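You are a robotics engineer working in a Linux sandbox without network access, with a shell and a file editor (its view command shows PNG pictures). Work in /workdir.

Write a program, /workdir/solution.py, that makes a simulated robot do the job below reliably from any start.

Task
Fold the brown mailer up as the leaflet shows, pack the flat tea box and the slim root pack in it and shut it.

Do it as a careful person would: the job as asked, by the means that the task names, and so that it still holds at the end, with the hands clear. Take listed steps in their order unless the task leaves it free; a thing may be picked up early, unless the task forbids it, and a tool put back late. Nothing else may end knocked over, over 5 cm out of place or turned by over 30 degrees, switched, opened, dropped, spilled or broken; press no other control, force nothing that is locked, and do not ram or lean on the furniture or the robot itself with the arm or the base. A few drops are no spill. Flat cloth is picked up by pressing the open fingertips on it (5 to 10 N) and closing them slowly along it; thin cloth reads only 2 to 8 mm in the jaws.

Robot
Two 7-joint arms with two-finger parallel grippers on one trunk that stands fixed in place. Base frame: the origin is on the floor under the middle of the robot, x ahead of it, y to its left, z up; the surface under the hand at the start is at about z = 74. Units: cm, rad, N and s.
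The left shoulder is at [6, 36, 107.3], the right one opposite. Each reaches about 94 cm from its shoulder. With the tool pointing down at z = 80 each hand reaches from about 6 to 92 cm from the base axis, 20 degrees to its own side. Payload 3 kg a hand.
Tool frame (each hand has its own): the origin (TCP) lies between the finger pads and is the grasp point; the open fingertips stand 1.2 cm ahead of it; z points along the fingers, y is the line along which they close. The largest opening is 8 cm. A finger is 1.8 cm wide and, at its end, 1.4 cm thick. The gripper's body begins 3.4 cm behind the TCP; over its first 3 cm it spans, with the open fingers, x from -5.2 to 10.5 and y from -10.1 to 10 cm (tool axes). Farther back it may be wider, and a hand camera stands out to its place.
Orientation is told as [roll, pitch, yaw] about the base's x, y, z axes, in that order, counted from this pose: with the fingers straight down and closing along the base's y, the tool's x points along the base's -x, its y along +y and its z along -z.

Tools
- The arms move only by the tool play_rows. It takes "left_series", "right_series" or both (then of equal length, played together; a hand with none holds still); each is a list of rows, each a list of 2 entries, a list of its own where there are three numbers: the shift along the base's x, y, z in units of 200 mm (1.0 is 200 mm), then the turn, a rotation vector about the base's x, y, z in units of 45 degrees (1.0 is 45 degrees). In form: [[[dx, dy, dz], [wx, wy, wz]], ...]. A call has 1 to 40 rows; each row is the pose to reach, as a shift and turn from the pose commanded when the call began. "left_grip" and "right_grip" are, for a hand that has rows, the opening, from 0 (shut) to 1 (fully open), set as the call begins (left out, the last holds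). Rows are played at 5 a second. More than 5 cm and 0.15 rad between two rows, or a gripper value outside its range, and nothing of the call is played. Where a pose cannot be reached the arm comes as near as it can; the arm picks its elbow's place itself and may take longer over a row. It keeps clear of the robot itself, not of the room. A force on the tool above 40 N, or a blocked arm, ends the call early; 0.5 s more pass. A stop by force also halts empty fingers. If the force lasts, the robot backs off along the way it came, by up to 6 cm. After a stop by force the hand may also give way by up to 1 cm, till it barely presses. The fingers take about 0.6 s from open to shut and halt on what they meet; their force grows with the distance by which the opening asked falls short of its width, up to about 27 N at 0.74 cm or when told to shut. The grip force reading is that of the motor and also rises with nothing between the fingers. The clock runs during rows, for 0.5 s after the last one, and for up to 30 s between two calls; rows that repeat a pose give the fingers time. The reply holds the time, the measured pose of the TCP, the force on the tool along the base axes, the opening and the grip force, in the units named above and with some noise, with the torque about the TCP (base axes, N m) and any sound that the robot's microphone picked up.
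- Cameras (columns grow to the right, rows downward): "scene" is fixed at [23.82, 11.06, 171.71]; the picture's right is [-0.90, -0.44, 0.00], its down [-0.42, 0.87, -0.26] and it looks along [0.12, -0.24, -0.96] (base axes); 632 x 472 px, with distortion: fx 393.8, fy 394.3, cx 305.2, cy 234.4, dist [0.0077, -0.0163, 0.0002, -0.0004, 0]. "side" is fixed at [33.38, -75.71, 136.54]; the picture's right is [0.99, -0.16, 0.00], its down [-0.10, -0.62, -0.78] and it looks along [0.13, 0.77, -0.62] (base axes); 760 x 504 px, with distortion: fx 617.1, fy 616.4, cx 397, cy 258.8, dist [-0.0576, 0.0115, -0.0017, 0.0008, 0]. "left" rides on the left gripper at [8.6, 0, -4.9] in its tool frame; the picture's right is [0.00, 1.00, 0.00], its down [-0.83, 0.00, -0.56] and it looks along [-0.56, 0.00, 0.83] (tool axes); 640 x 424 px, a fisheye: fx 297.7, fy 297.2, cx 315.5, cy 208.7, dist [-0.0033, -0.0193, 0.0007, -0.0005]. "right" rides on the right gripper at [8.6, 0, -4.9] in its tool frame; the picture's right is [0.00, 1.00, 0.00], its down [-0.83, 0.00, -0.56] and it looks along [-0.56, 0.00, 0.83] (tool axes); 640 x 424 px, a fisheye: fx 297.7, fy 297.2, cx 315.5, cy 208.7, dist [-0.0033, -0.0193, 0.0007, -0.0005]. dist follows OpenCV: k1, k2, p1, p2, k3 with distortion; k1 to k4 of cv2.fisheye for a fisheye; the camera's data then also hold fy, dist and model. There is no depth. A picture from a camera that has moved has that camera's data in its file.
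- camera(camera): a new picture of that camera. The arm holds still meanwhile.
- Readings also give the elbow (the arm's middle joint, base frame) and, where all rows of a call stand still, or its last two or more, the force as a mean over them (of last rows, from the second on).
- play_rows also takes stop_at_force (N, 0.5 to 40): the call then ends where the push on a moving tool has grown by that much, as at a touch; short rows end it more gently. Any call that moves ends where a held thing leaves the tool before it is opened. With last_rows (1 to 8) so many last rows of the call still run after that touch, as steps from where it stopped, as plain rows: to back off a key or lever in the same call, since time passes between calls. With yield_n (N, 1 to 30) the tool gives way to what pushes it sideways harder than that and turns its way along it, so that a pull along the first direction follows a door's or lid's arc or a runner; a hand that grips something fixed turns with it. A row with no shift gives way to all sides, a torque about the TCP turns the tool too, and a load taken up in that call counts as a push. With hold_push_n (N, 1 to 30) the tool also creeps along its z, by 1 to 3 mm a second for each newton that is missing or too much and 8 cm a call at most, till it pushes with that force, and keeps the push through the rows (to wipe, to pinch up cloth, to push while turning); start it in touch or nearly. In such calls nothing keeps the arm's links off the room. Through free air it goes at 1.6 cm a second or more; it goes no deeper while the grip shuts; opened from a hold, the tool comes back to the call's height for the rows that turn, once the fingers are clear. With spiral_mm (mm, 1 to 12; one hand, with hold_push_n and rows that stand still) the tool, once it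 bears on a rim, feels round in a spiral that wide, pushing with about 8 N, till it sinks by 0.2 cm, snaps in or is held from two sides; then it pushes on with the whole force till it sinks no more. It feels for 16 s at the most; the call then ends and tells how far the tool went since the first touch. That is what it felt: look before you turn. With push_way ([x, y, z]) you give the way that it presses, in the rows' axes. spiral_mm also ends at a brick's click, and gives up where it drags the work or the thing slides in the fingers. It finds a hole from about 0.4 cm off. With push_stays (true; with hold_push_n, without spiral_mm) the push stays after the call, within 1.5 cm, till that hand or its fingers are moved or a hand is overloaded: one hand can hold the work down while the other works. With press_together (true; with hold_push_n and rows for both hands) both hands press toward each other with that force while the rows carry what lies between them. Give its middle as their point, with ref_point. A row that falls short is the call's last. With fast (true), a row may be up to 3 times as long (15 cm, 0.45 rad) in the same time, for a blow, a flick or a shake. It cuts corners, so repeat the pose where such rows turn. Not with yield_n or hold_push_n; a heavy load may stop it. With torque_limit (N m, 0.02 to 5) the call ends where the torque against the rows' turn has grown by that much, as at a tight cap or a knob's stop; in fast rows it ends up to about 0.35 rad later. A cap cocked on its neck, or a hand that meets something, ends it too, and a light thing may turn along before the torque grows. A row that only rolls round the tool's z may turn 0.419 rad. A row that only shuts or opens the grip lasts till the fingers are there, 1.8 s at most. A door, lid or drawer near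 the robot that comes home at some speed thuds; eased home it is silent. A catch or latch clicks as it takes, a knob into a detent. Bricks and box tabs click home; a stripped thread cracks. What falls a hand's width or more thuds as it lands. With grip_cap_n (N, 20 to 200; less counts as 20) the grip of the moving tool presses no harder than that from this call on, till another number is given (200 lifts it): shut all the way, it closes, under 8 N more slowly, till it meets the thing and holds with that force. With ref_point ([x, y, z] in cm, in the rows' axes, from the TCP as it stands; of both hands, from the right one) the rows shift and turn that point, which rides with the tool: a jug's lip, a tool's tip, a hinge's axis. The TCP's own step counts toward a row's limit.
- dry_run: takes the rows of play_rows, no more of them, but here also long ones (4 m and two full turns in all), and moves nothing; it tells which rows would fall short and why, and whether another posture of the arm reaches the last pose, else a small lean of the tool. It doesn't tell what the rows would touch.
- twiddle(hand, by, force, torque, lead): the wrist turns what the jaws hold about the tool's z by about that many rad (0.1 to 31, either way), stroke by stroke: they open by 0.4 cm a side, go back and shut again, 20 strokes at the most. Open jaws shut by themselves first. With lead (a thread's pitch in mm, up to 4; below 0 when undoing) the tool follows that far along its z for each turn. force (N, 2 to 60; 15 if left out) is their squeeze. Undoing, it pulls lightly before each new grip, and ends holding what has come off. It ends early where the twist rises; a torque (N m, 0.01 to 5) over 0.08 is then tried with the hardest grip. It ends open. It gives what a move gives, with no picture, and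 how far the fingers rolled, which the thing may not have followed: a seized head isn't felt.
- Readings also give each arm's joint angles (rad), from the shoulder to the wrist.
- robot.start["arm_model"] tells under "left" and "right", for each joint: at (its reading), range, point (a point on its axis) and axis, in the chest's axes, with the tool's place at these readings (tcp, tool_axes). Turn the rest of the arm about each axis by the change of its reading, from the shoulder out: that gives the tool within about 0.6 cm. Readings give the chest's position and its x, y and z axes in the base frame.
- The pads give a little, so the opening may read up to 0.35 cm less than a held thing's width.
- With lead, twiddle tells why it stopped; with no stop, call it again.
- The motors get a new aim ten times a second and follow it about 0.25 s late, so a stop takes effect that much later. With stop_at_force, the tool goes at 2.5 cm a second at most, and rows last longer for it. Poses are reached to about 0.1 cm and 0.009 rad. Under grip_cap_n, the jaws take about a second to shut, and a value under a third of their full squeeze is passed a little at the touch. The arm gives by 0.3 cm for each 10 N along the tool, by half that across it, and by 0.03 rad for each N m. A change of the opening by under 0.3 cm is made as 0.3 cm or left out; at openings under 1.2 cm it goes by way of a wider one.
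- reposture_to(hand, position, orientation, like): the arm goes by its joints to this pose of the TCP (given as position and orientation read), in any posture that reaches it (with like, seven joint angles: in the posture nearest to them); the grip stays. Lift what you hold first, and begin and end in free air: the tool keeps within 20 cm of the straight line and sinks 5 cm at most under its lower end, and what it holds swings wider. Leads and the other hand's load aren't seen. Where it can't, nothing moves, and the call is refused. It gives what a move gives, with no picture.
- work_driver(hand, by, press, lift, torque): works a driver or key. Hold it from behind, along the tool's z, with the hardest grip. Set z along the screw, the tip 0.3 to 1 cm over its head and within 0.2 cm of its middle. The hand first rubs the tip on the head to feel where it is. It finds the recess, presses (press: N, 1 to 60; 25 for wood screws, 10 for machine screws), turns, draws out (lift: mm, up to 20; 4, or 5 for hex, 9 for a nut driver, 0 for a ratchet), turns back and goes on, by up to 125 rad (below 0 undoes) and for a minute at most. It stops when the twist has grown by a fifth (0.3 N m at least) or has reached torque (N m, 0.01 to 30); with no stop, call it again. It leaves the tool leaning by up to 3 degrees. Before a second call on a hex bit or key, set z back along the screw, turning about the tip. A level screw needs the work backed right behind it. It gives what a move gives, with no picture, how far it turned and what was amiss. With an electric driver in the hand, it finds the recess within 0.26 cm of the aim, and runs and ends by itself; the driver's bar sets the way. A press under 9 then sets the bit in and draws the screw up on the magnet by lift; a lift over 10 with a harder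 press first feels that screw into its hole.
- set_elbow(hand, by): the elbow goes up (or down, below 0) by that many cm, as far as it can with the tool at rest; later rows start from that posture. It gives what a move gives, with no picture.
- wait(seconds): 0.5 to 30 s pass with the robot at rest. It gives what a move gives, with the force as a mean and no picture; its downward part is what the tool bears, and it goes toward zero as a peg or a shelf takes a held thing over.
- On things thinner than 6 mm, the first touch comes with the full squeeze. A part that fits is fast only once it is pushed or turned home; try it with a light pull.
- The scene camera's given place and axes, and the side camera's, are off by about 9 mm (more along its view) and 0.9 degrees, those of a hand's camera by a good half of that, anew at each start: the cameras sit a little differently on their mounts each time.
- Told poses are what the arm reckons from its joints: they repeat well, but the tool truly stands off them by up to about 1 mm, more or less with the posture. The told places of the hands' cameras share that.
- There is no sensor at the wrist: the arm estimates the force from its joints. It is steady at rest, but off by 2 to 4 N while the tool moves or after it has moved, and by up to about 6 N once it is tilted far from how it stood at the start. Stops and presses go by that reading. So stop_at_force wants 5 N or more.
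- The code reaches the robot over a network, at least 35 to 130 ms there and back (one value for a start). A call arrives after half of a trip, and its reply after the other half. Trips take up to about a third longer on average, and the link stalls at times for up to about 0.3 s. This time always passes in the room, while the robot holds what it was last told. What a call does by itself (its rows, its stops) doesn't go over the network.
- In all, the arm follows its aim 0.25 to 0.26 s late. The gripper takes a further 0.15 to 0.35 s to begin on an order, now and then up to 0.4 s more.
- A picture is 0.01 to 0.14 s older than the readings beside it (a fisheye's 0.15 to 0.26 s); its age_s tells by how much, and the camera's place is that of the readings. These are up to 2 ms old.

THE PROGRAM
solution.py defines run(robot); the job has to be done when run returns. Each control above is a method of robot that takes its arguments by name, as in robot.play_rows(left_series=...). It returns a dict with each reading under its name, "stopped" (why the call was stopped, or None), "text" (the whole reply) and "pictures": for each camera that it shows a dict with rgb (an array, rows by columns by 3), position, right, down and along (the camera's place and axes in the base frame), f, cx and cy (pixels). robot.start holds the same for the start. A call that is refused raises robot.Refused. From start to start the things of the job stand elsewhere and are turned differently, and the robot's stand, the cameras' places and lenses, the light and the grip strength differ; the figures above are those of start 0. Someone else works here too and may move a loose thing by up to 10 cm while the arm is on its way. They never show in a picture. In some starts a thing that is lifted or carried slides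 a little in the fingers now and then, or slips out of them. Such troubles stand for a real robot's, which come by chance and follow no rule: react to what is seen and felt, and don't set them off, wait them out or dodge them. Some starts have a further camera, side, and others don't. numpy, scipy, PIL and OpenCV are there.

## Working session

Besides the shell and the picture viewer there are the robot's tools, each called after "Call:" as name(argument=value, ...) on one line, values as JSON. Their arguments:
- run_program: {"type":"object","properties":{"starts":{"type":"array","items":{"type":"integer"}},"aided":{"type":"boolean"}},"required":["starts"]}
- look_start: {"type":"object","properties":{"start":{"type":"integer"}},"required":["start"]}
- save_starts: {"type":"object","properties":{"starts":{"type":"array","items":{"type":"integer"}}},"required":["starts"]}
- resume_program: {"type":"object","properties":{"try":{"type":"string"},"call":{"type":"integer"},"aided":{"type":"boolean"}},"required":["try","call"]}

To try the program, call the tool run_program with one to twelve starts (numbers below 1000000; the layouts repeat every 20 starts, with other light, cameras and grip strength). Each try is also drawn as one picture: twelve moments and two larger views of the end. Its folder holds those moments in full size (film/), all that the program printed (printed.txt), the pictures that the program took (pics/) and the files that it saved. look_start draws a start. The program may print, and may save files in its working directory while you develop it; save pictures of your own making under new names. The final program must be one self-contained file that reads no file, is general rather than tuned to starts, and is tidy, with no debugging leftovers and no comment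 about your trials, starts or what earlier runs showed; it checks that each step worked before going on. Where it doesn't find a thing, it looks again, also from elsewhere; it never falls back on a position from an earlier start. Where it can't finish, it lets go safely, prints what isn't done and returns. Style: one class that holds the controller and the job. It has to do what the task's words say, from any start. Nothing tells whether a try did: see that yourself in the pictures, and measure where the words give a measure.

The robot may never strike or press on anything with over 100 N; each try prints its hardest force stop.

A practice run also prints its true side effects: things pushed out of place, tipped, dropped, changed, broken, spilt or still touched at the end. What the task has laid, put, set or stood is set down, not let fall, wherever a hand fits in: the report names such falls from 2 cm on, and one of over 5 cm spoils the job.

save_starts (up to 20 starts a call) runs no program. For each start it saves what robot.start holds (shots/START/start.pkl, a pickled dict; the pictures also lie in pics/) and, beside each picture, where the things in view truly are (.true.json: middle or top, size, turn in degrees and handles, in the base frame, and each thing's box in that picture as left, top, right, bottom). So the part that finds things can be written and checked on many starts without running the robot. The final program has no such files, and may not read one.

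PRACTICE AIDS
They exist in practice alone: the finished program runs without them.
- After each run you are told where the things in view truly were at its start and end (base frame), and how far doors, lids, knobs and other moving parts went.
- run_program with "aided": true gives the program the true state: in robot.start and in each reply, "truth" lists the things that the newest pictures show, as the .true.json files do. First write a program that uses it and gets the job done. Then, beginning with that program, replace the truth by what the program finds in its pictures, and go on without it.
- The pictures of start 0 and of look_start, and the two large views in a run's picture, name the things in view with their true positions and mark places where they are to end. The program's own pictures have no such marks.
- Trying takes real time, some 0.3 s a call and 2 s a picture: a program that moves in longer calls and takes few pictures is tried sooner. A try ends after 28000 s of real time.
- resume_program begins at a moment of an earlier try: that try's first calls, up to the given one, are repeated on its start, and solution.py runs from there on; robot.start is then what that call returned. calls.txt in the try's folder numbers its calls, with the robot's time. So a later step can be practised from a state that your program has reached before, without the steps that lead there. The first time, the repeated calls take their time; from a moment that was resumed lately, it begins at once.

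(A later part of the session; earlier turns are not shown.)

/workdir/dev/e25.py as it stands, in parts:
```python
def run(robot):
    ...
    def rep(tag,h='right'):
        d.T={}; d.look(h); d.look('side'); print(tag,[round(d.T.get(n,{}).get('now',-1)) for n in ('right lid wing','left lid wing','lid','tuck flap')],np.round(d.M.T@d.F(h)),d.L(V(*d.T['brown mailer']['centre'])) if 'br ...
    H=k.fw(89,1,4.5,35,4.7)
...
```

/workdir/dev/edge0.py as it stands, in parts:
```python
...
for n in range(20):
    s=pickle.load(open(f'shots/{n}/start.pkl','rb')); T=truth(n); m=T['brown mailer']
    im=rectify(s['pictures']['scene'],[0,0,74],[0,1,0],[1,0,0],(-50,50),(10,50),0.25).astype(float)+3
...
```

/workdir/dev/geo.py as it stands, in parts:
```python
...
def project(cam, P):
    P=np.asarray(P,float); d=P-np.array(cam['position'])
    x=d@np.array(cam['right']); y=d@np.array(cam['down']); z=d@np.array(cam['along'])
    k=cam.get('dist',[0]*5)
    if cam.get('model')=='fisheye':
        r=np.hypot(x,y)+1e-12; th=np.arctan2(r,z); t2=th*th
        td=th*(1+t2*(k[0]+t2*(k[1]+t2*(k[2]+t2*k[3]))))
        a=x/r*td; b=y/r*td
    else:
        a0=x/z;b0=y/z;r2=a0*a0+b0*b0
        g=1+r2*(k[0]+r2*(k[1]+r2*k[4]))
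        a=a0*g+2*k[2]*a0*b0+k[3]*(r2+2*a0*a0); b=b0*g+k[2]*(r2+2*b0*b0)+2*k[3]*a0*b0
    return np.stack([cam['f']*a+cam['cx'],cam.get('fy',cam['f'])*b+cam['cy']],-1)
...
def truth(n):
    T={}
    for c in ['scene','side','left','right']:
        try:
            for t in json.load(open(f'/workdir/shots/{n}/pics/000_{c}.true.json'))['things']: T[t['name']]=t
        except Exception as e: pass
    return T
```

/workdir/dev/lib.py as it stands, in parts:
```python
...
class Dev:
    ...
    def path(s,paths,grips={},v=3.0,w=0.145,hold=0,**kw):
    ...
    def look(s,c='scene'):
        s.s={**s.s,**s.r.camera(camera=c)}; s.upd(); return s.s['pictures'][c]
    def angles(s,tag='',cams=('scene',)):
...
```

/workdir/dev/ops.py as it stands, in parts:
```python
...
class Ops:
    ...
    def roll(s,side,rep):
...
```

View /workdir/v/m.png

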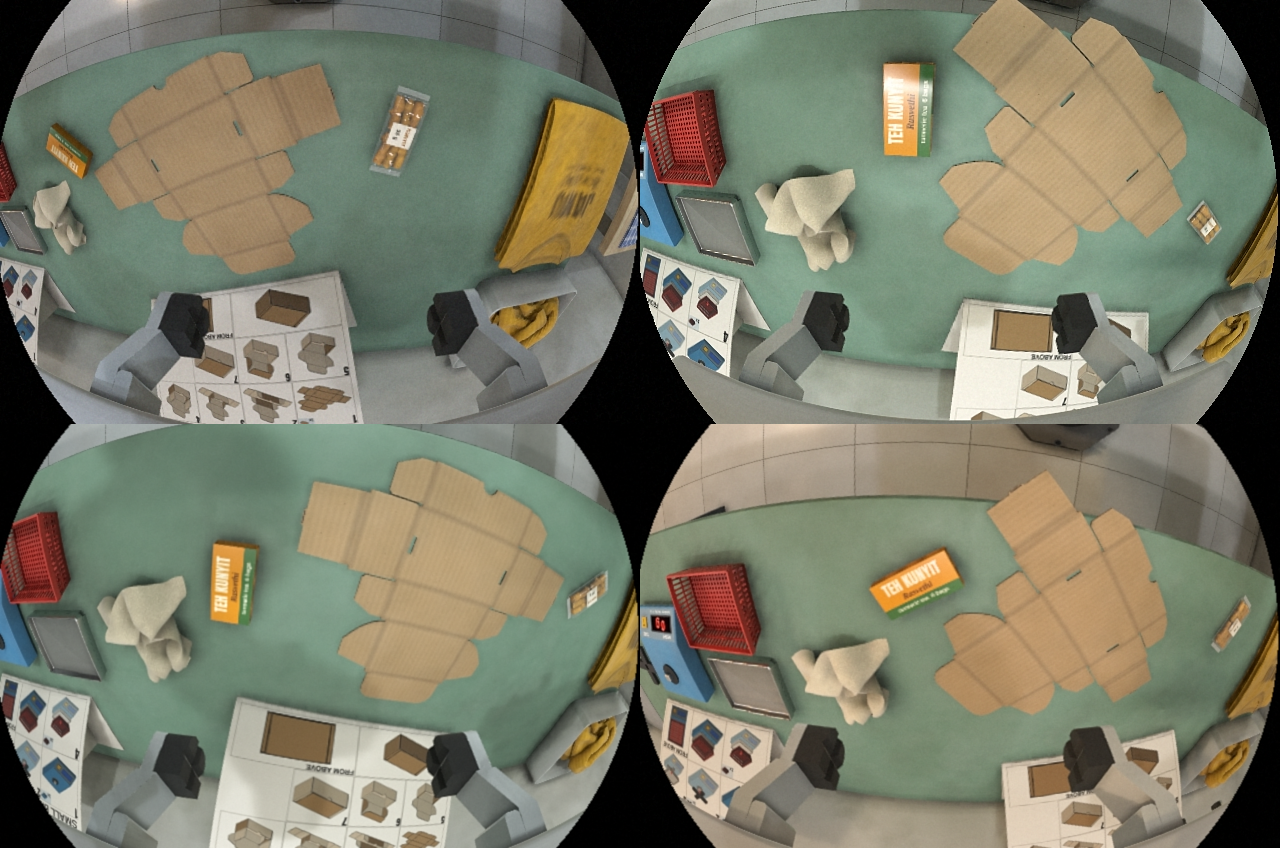

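```bash
mkdir -p /workdir/src && cd /workdir && cat > src/a_head.py <<'E'
"""Folds a die-cut mailer with two arms, packs two flat things in it and shuts it.

Lengths are in cm and angles in degrees; poses are 4x4 matrices. The mailer's own frame lies on
the table under the middle of its floor: x to the right wall, y to the lid, z up.
"""
import cv2
import numpy as np
from scipy.spatial.transform import Rotation

SIDES = {"left": -1, "right": 1}
OTHER = {"left": "right", "right": "left"}
HEIGHT = 74.0
TIP = 1.22
DOWN = np.diag([-1.0, 1, -1, 1])
CARD_TINT = np.array([0.35, -0.15], np.float32)  # log(R/G), log(B/G) of the card against the table


def shift(x=0.0, y=0.0, z=0.0):
    pose = np.eye(4)
    pose[:3, 3] = x, y, z
    return pose


def turn(x=0.0, y=0.0, z=0.0):
    """The turn by this rotation vector."""
    pose = np.eye(4)
    pose[:3, :3] = cv2.Rodrigues(np.radians([x, y, z]))[0]
    return pose


def apply(pose, points):
    return np.asarray(points) @ pose[:3, :3].T + pose[:3, 3]


def unit(angle):
    return np.array([np.cos(np.radians(angle)), np.sin(np.radians(angle))])


def wrap(angle, period=360):
    return (angle + period / 2) % period - period / 2


def mirrored(*half):
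    return list(half) + [(-x, y) for x, y in half[::-1]]


def die_cut():
    """Each panel's parent, its crease on the parent and its outline (along, away from the crease)."""
    ear = [(-0.3, 0), (-0.3, 4.0), (-0.7, 4.3), (-4.0, 4.3), (-5.45, 1.9), (-5.45, 0)]
    wing = [(-0.1, 0), (-0.5, 1.3), (-1.8, 3.0), (-4.0, 4.8), (-6.5, 4.8), (-8.35, 0)]
    wall = mirrored((7.48, 0), (7.48, 5.68))
    panels = {
        "floor": (None, shift(z=0.15), mirrored((7.84, -4.66), (7.84, 4.66))),
        "front": ("floor", shift(y=-4.66) @ np.diag([1.0, -1, 1, 1]), wall),
        "back": ("floor", shift(y=4.66), wall),
        "lid": ("back", shift(y=5.68), mirrored((6.7, 0), (6.7, 8.97))),
        "tuck": ("lid", shift(y=8.97), mirrored((6.3, 0), (6.3, 3.8), (5.0, 5.0))),
    }
    for side, sign in SIDES.items():
        for name, parent, x, outline in (
                ("front ear", "front", 7.48, ear), ("back ear", "back", 7.48, ear), ("wing", "lid", 6.7, wing),
                ("outer", "floor", 7.84, mirrored((4.8, 0), (4.8, 5.69)))):
            panels[f"{side} {name}"] = parent, np.diag([sign, 1.0, 1, 1]) @ shift(x) @ turn(z=-90), outline
        panels[f"{side} top"] = f"{side} outer", shift(y=5.69), mirrored((4.4, 0), (4.4, 0.69))
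        panels[f"{side} inner"] = f"{side} top", shift(y=0.69), mirrored((4.4, 0), (4.1, 5.58))
    return panels


PANELS = die_cut()


class MailerPacker:
E
cat > src/c_vision.py <<'E'

    # ---------------------------------------------------------------- seeing

    def look(self, camera):
        return self.digest(camera, self.robot.camera(camera=camera)["pictures"][camera])

    def digest(self, camera, picture):
        """Adds to a picture its camera's pose and maps of where it shows card and bare table."""
        pose = shift(*picture["position"])
        pose[:3, :3] = np.array([picture["right"], picture["down"], picture["along"]]).T
        log = np.log(cv2.GaussianBlur(np.asarray(picture["rgb"], np.float32), (0, 0), 0.9) + 8)
        tint = log[..., ::2] - log[..., 1:2]
        if camera not in self.table_tint:
            counts = np.histogram2d(*tint.reshape(-1, 2).T, bins=200, range=[(-1, 1)] * 2)[0]
            counts = cv2.GaussianBlur(counts, (0, 0), 2)
            pairs = counts * np.roll(counts, np.rint(-100 * CARD_TINT).astype(int), (0, 1))
            self.table_tint[camera] = np.float32(np.unravel_index(pairs.argmax(), pairs.shape)) / 100 - 0.995
        tint -= self.table_tint[camera]
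        tone = tint @ CARD_TINT / (CARD_TINT @ CARD_TINT)
        foreign = (np.linalg.norm(tint - tone[..., None] * CARD_TINT, axis=2) > 0.11) | (tone > 1.6)
        return {**picture, "camera": camera, "pose": pose, "tint": tint,
                "card": np.where(foreign, 0, np.clip(tone, 0, 1)).astype(np.float32),
                "table": (np.linalg.norm(tint, axis=2) < 0.1).astype(np.float32)}

    def eye(self, view, state=None):
        """The true pose of a picture's camera: the told one, corrected for how it sits on its mount."""
        mount = [(state or self.state)[view["camera"], i] for i in range(6)]
        return view["pose"] @ shift(*mount[:3]) @ turn(*mount[3:])

    def project(self, view, points, state=None):
        x, y, z = np.moveaxis(apply(np.linalg.inv(self.eye(view, state)), points), -1, 0)
        k = view.get("dist", [0] * 5)
        if view.get("model") == "fisheye":
            radius = np.hypot(x, y) + 1e-9
            angle = np.minimum(np.arctan2(radius, z), 1.5)
            gain = angle * np.polyval([*k[3::-1], 1], angle ** 2) / radius
            u, v = x * gain, y * gain
        else:
            x, y = x / z, y / z
            r2 = x * x + y * y
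            gain = np.polyval([k[4], k[1], k[0], 1], r2)
            u = x * gain + 2 * k[2] * x * y + k[3] * (r2 + 2 * x * x)
            v = y * gain + 2 * k[3] * x * y + k[2] * (r2 + 2 * y * y)
        return np.stack([view["f"] * u + view["cx"], view.get("fy", view["f"]) * v + view["cy"]], -1)

    @staticmethod
    def sample(image, pixels):
        return cv2.remap(image, np.float32(pixels), None, cv2.INTER_LINEAR)

    def frames(self, state=None):
        """The pose of each panel."""
        state = state or self.state
        frames = {None: shift(state["x"], state["y"], state["z"]) @ turn(z=state["yaw"]) @ turn(y=state["roll"])}
        for name, (parent, crease, _) in PANELS.items():
            frames[name] = frames[parent] @ crease @ turn(x=state[name])
        return frames

    def rims(self, state=None):
        """For each panel, short pieces of its outline: [piece, face, end, xyz]."""
        frames = self.frames(state)
        return [apply(frames[name], rim) for name, rim in self.rim.items()]

    @staticmethod
    def cut_up(outline):
        corners = np.array(outline, float)
        points = np.concatenate([np.linspace(a, b, int(np.linalg.norm(b - a) / 0.6) + 1, endpoint=False)
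                                 for a, b in zip(corners, np.roll(corners, -1, 0))])
        pieces = np.zeros((len(points), 2, 2, 3))
        pieces[..., :2] = np.stack([points, np.roll(points, -1, 0)], 1)[:, None]
        pieces[..., 2] = [[-0.15], [0.15]]
        return pieces

    def silhouette(self, view, state=None):
        mask = np.zeros(view["card"].shape, np.float32)
        for rim in self.rims(state):
            pixels = np.rint(self.project(view, rim[:, :, 0], state) * 8).astype(np.int32)
            cv2.fillPoly(mask, [pixels[:, 0]], 1, shift=3)
            cv2.fillPoly(mask, [pixels[:, 1]], 1, shift=3)
        return mask

    def match(self, view, reach):
        """Pairs the model's outline with the nearest borders between card and table in a picture."""
        pixels = self.project(view, np.concatenate(self.rims()))
        along = pixels[:, 0, 1] - pixels[:, 0, 0]
        normal = along[:, ::-1] * [1, -1] / (np.linalg.norm(along, axis=1, keepdims=True) + 1e-9)
        piece, normal = np.tile(np.arange(len(normal)), 2), np.concatenate([normal, -normal])
        face = np.einsum("pfc,pc->pf", pixels.mean(2)[piece], normal).argmax(1)
        middle = pixels.mean(2)[piece, face]
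        free = self.sample(self.silhouette(view), middle[:, None] + normal[:, None] * [[2], [4], [6]]).max(1) < 0.3
        piece, face, middle, normal = piece[free], face[free], middle[free], normal[free]
        steps = np.arange(-reach - 3, reach + 5)
        lines = middle[:, None] + normal[:, None] * steps[:, None]
        card, table = self.sample(view["card"], lines), self.sample(view["table"], lines)
        here, after = card[:, 3:-4], card[:, 4:-3]
        border = (here >= 0.5) & (after < 0.5) & (card[:, 1:-6] > 0.6) & (table[:, 7:] > 0.5)
        offsets = np.where(border, steps[3:-4] + (here - 0.5) / np.maximum(here - after, 1e-6), np.inf)
        offset = offsets[np.arange(len(offsets)), np.abs(offsets).argmin(1)]
        found = np.isfinite(offset)
        return piece[found], face[found], normal[found], ((middle * normal).sum(1) + offset)[found]

    def fit(self, views, doubts, reaches=(14, 9, 5, 3, 3)):
        """Fits the doubted entries of the state to the pictures; gives the number of pieces that agree."""
        names, spread = list(doubts), np.array(list(doubts.values()), float)
        prior = np.array([self.state[name] for name in names])

        def errors(state):
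            points = np.concatenate(self.rims(state)).mean(2)
            return np.concatenate([(self.project(view, points[piece, face], state) * normal).sum(1) - target
                                   for view, (piece, face, normal, target) in zip(views, matches)])

        for reach in reaches:
            matches = [self.match(view, reach) for view in views]
            values, error = np.array([self.state[name] for name in names]), errors(self.state)
            slope = np.stack([errors({**self.state, name: value + 0.01}) - error
                              for name, value in zip(names, values)], 1) / 0.01
            step = np.zeros(len(names))
            for _ in range(5):
                weighted = slope.T / (1 + ((error + slope @ step) / (reach / 3)) ** 2) ** 2 / 4
                step = -np.linalg.solve(weighted @ slope + np.diag(spread ** -2),
                                        weighted @ error + (values - prior) / spread ** 2)
            self.state.update(zip(names, values + step))
        return int((np.abs(errors(self.state)) < 1.5).sum())
E
cat > dev/v1.py <<'E'
import sys,time; sys.path.insert(0,'dev')
from geo import pickle,truth,Image
exec(open('src/a_head.py').read()+open('src/c_vision.py').read())
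np.set_printoptions(precision=2,suppress=True,linewidth=200)
from collections import defaultdict
acc=0;cnt=0;accc=0
X,Y=np.meshgrid(np.arange(0,21.5,.03),np.arange(25.5,-11.5,-.03))
for n in range(20):
    s=pickle.load(open(f'shots/{n}/start.pkl','rb')); m=truth(n)['brown mailer']
    p=MailerPacker(); p.table_tint={}; p.rim={k:p.cut_up(v[2]) for k,v in PANELS.items()}
    p.state={**{k:0. for k in PANELS},**{(c,i):0. for c in('left','right','scene') for i in range(6)},'x':m['centre'][0],'y':m['centre'][1],'z':74,'yaw':m['yaw'],'roll':0}
    for c in('left','right'):
        v=p.digest(c,s['pictures'][c]); t=time.time()
        try: k=p.fit([v],{(c,i):.7 for i in range(6)})
        except Exception as e: print(e); continue
        if k>150:
            print(n,c,k,np.array([p.state[c,i] for i in range(6)]),round(time.time()-t,2))
            for sg in(1,-1):
                P=apply(p.frames()['floor'],np.dstack([sg*X,Y,X*0+.15])); uv=p.project(v,P)
                w=np.linalg.norm(P-p.eye(v)[:3,3],axis=2)**-6.*p.sample(np.float32(cv2.blur(np.maximum(v['card'],v['table']),(9,9))>.6),uv)*1e9
                acc=acc+w[...,None]*p.sample(v['rgb'],uv); accc=accc+w*p.sample(v['card'],uv); cnt=cnt+w
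im=(acc/(cnt[...,None]+1e-9)).astype(np.uint8).copy(); C=accc/(cnt+1e-9)
cs=cv2.findContours((C>.5).astype(np.uint8),cv2.RETR_EXTERNAL,cv2.CHAIN_APPROX_NONE)[0]; c=max(cs,key=len)
print([(round(x*.03,2),round(25.5-y*.03,2)) for x,y in cv2.approxPolyDP(c,2.5,True)[:,0].tolist()])
p.state.update(x=0,y=0,yaw=0)
for r in p.rims():
    for q in r[:,0,0]: cv2.circle(im,(int(round(q[0]/.03)),int(round((25.5-q[1])/.03))),1,(255,0,0),-1)
Image.fromarray(im).save('v/m.png')
E
python3 dev/v1.py
```

```text
OpenCV(4.12.0) /io/opencv/modules/imgproc/src/drawing.cpp:2426: error: (-215:Assertion failed) p.checkVector(2, CV_32S) > 0 in function 'fillPoly'

OpenCV(4.12.0) /io/opencv/modules/imgproc/src/drawing.cpp:2426: error: (-215:Assertion failed) p.checkVector(2, CV_32S) > 0 in function 'fillPoly'

OpenCV(4.12.0) /io/opencv/modules/imgproc/src/drawing.cpp:2426: error: (-215:Assertion failed) p.checkVector(2, CV_32S) > 0 in function 'fillPoly'

OpenCV(4.12.0) /io/opencv/modules/imgproc/src/drawing.cpp:2426: error: (-215:Assertion failed) p.checkVector(2, CV_32S) > 0 in function 'fillPoly'

OpenCV(4.12.0) /io/opencv/modules/imgproc/src/drawing.cpp:2426: error: (-215:Assertion failed) p.checkVector(2, CV_32S) > 0 in function 'fillPoly'

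OpenCV(4.12.0) /io/opencv/modules/imgproc/src/drawing.cpp:2426: error: (-215:Assertion failed) p.checkVector(2, CV_32S) > 0 in function 'fillPoly'

OpenCV(4.12.0) /io/opencv/modules/imgproc/src/drawing.cpp:2426: error: (-215:Assertion failed) p.checkVector(2, CV_32S) > 0 in function 'fillPoly'

OpenCV(4.12.0) /io/opencv/modules/imgproc/src/drawing.cpp:2426: error: (-215:Assertion failed) p.checkVector(2, CV_32S) > 0 in function 'fillPoly'

OpenCV(4.12.0) /io/opencv/modules/imgproc/src/drawing.cpp:2426: error: (-215:Assertion failed) p.checkVector(2, CV_32S) > 0 in function 'fillPoly'

OpenCV(4.12.0) /io/opencv/modules/imgproc/src/drawing.cpp:2426: error: (-215:Assertion failed) p.checkVector(2, CV_32S) > 0 in function 'fillPoly'

OpenCV(4.12.0) /io/opencv/modules/imgproc/src/drawing.cpp:2426: error: (-215:Assertion failed) p.checkVector(2, CV_32S) > 0 in function 'fillPoly'

OpenCV(4.12.0) /io/opencv/modules/imgproc/src/drawing.cpp:2426: error: (-215:Assertion failed) p.checkVector(2, CV_32S) > 0 in function 'fillPoly'

OpenCV(4.12.0) /io/opencv/modules/imgproc/src/drawing.cpp:2426: error: (-215:Assertion failed) p.checkVector(2, CV_32S) > 0 in function 'fillPoly'

OpenCV(4.12.0) /io/opencv/modules/imgproc/src/drawing.cpp:2426: error: (-215:Assertion failed) p.checkVector(2, CV_32S) > 0 in function 'fillPoly'

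OpenCV(4.12.0) /io/opencv/modules/imgproc/src/drawing.cpp:2426: error: (-215:Assertion failed) p.checkVector(2, CV_32S) > 0 in function 'fillPoly'

OpenCV(4.12.0) /io/opencv/modules/imgproc/src/drawing.cpp:2426: error: (-215:Assertion failed) p.checkVector(2, CV_32S) > 0 in function 'fillPoly'

OpenCV(4.12.0) /io/opencv/modules/imgproc/src/drawing.cpp:2426: error: (-215:Assertion failed) p.checkVector(2, CV_32S) > 0 in function 'fillPoly'

OpenCV(4.12.0) /io/opencv/modules/imgproc/src/drawing.cpp:2426: error: (-215:Assertion failed) p.checkVector(2, CV_32S) > 0 in function 'fillPoly'

OpenCV(4.12.0) /io/opencv/modules/imgproc/src/drawing.cpp:2426: error: (-215:Assertion failed) p.checkVector(2, CV_32S) > 0 in function 'fillPoly'

OpenCV(4.12.0) /io/opencv/modules/imgproc/src/drawing.cpp:2426: error: (-215:Assertion failed) p.checkVector(2, CV_32S) > 0 in function 'fillPoly'

OpenCV(4.12.0) /io/opencv/modules/imgproc/src/drawing.cpp:2426: error: (-215:Assertion failed) p.checkVector(2, CV_32S) > 0 in function 'fillPoly'

OpenCV(4.12.0) /io/opencv/modules/imgproc/src/drawing.cpp:2426: error: (-215:Assertion failed) p.checkVector(2, CV_32S) > 0 in function 'fillPoly'

OpenCV(4.12.0) /io/opencv/modules/imgproc/src/drawing.cpp:2426: error: (-215:Assertion failed) p.checkVector(2, CV_32S) > 0 in function 'fillPoly'

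OpenCV(4.12.0) /io/opencv/modules/imgproc/src/drawing.cpp:2426: error: (-215:Assertion failed) p.checkVector(2, CV_32S) > 0 in function 'fillPoly'

OpenCV(4.12.0) /io/opencv/modules/imgproc/src/drawing.cpp:2426: error: (-215:Assertion failed) p.checkVector(2, CV_32S) > 0 in function 'fillPoly'

OpenCV(4.12.0) /io/opencv/modules/imgproc/src/drawing.cpp:2426: error: (-215:Assertion failed) p.checkVector(2, CV_32S) > 0 in function 'fillPoly'

OpenCV(4.12.0) /io/opencv/modules/imgproc/src/drawing.cpp:2426: error: (-215:Assertion failed) p.checkVector(2, CV_32S) > 0 in function 'fillPoly'

OpenCV(4.12.0) /io/opencv/modules/imgproc/src/drawing.cpp:2426: error: (-215:Assertion failed) p.checkVector(2, CV_32S) > 0 in function 'fillPoly'

OpenCV(4.12.0) /io/opencv/modules/imgproc/src/drawing.cpp:2426: error: (-215:Assertion failed) p.checkVector(2, CV_32S) > 0 in function 'fillPoly'

OpenCV(4.12.0) /io/opencv/modules/imgproc/src/drawing.cpp:2426: error: (-215:Assertion failed) p.checkVector(2, CV_32S) > 0 in function 'fillPoly'

OpenCV(4.12.0) /io/opencv/modules/imgproc/src/drawing.cpp:2426: error: (-215:Assertion failed) p.checkVector(2, CV_32S) > 0 in function 'fillPoly'

OpenCV(4.12.0) /io/opencv/modules/imgproc/src/drawing.cpp:2426: error: (-215:Assertion failed) p.checkVector(2, CV_32S) > 0 in function 'fillPoly'

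OpenCV(4.12.0) /io/opencv/modules/imgproc/src/drawing.cpp:2426: error: (-215:Assertion failed) p.checkVector(2, CV_32S) > 0 in function 'fillPoly'

OpenCV(4.12.0) /io/opencv/modules/imgproc/src/drawing.cpp:2426: error: (-215:Assertion failed) p.checkVector(2, CV_32S) > 0 in function 'fillPoly'

OpenCV(4.12.0) /io/opencv/modules/imgproc/src/drawing.cpp:2426: error: (-215:Assertion failed) p.checkVector(2, CV_32S) > 0 in function 'fillPoly'

OpenCV(4.12.0) /io/opencv/modules/imgproc/src/drawing.cpp:2426: error: (-215:Assertion failed) p.checkVector(2, CV_32S) > 0 in function 'fillPoly'

OpenCV(4.12.0) /io/opencv/modules/imgproc/src/drawing.cpp:2426: error: (-215:Assertion failed) p.checkVector(2, CV_32S) > 0 in function 'fillPoly'

OpenCV(4.12.0) /io/opencv/modules/imgproc/src/drawing.cpp:2426: error: (-215:Assertion failed) p.checkVector(2, CV_32S) > 0 in function 'fillPoly'

OpenCV(4.12.0) /io/opencv/modules/imgproc/src/drawing.cpp:2426: error: (-215:Assertion failed) p.checkVector(2, CV_32S) > 0 in function 'fillPoly'

OpenCV(4.12.0) /io/opencv/modules/imgproc/src/drawing.cpp:2426: error: (-215:Assertion failed) p.checkVector(2, CV_32S) > 0 in function 'fillPoly'
Traceback (most recent call last):
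  File "/workdir/dev/v1.py", line 22, in <module>
    im=(acc/(cnt[...,None]+1e-9)).astype(np.uint8).copy(); C=accc/(cnt+1e-9)
             ~~~^^^^^^^^^^
TypeError: 'int' object is not subscriptable
```

View /workdir/v/m.png

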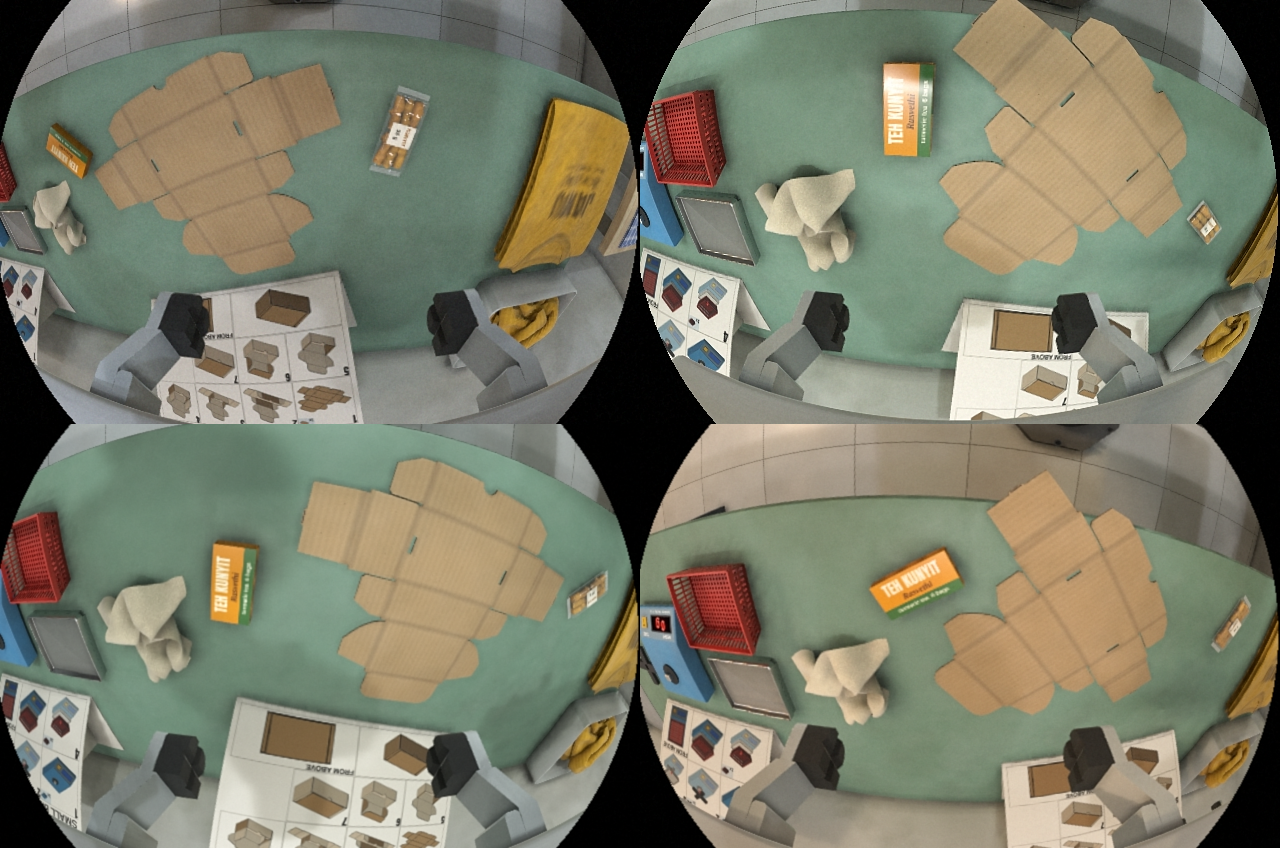

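```bash
cd /workdir && python3 - <<'E'
s=open('src/c_vision.py').read()
s=s.replace('''            pixels = np.rint(self.project(view, rim[:, :, 0], state) * 8).astype(np.int32)
            cv2.fillPoly(mask, [pixels[:, 0]], 1, shift=3)
            cv2.fillPoly(mask, [pixels[:, 1]], 1, shift=3)
''','''            for face in self.project(view, rim[:, :, 0], state).swapaxes(0, 1):
                cv2.fillPoly(mask, [np.rint(face * 8).astype(np.int32, order="C")], 1, shift=3)
''')
open('src/c_vision.py','w').write(s)
E
python3 dev/v1.py 2>&1 | head -40
```

```text
0 right 219 [ 0.04  0.03 -0.6  -0.05  0.46  0.55] 0.03
1 left 237 [ 0.15  0.16  1.06  0.13  0.32 -0.35] 0.04
1 right 238 [ 0.04 -0.18 -0.16  0.28 -0.46 -0.05] 0.04
2 right 214 [ 0.08 -0.19  0.48  0.23  0.01  0.15] 0.04
3 left 219 [ 0.18 -0.4   0.46  0.07 -0.13 -0.2 ] 0.03
3 right 190 [-0.41  0.02 -0.93 -0.21  0.2  -0.25] 0.04
4 right 235 [ 0.1   0.59 -0.1  -0.01  0.09  0.17] 0.04
5 left 221 [-0.33  0.68  0.33  0.4  -0.23  0.33] 0.04
5 right 246 [-0.03 -0.02  0.6   0.14  0.52  0.06] 0.04
7 left 151 [-0.66 -0.02 -0.01  0.59 -0.25 -0.36] 0.04
7 right 156 [0.09 0.04 0.69 0.04 0.15 0.47] 0.04
8 left 204 [ 0.14  0.57 -0.13  0.36 -0.35  0.37] 0.04
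10 left 223 [ 0.02 -0.45 -0.93  0.09  0.06 -0.75] 0.04
11 left 242 [ 0.02  0.38  0.44 -0.37 -0.03  0.39] 0.04
11 right 236 [ 0.21 -0.29 -0.1  -0.09  0.22  0.  ] 0.04
12 right 210 [ 0.22 -0.05 -0.48 -0.3   0.04  0.4 ] 0.04
13 left 234 [-0.42  0.15 -0.26  0.31 -0.45 -0.1 ] 0.04
17 right 153 [-0.08 -0.17 -0.77  0.29  0.8  -0.29] 0.04
18 right 206 [-0.06 -0.2   0.67 -0.02 -0.01 -0.59] 0.04
19 left 232 [-0.23 -0.21  0.81 -0.11 -0.72 -0.12] 0.03
19 right 238 [-0.32 -0.09  0.23 -0.25 -0.28 -0.7 ] 0.04
[(0.0, 24.36), (0.0, -9.36), (0.57, -9.54), (1.02, -10.17), (1.41, -10.38), (7.29, -10.38), (7.92, -10.17), (9.18, -10.08), (11.49, -8.79), (11.76, -8.52), (11.85, -8.1), (11.85, -5.64), (11.67, -5.13), (11.76, -4.92), (13.44, -4.83), (14.1, -4.41), (19.32, -4.17), (19.74, -3.99), (19.83, -3.66), (19.83, -1.2), (20.07, -0.51), (20.04, 0.63), (19.8, 1.23), (19.77, 3.81), (19.62, 4.05), (14.1, 4.38), (13.38, 4.8), (12.06, 4.83), (11.7, 4.95), (11.82, 5.49), (11.82, 8.25), (11.67, 8.58), (9.33, 9.99), (7.86, 10.17), (7.5, 10.47), (7.56, 10.62), (8.76, 11.22), (9.57, 11.85), (10.68, 13.05), (11.4, 14.07), (11.58, 14.55), (11.58, 16.56), (11.49, 16.83), (11.13, 17.1), (7.38, 18.42), (6.99, 18.66), (6.78, 19.17), (6.39, 19.56), (6.24, 22.65), (5.85, 23.43), (5.22, 24.0), (4.65, 24.24), (3.84, 24.36)]
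```

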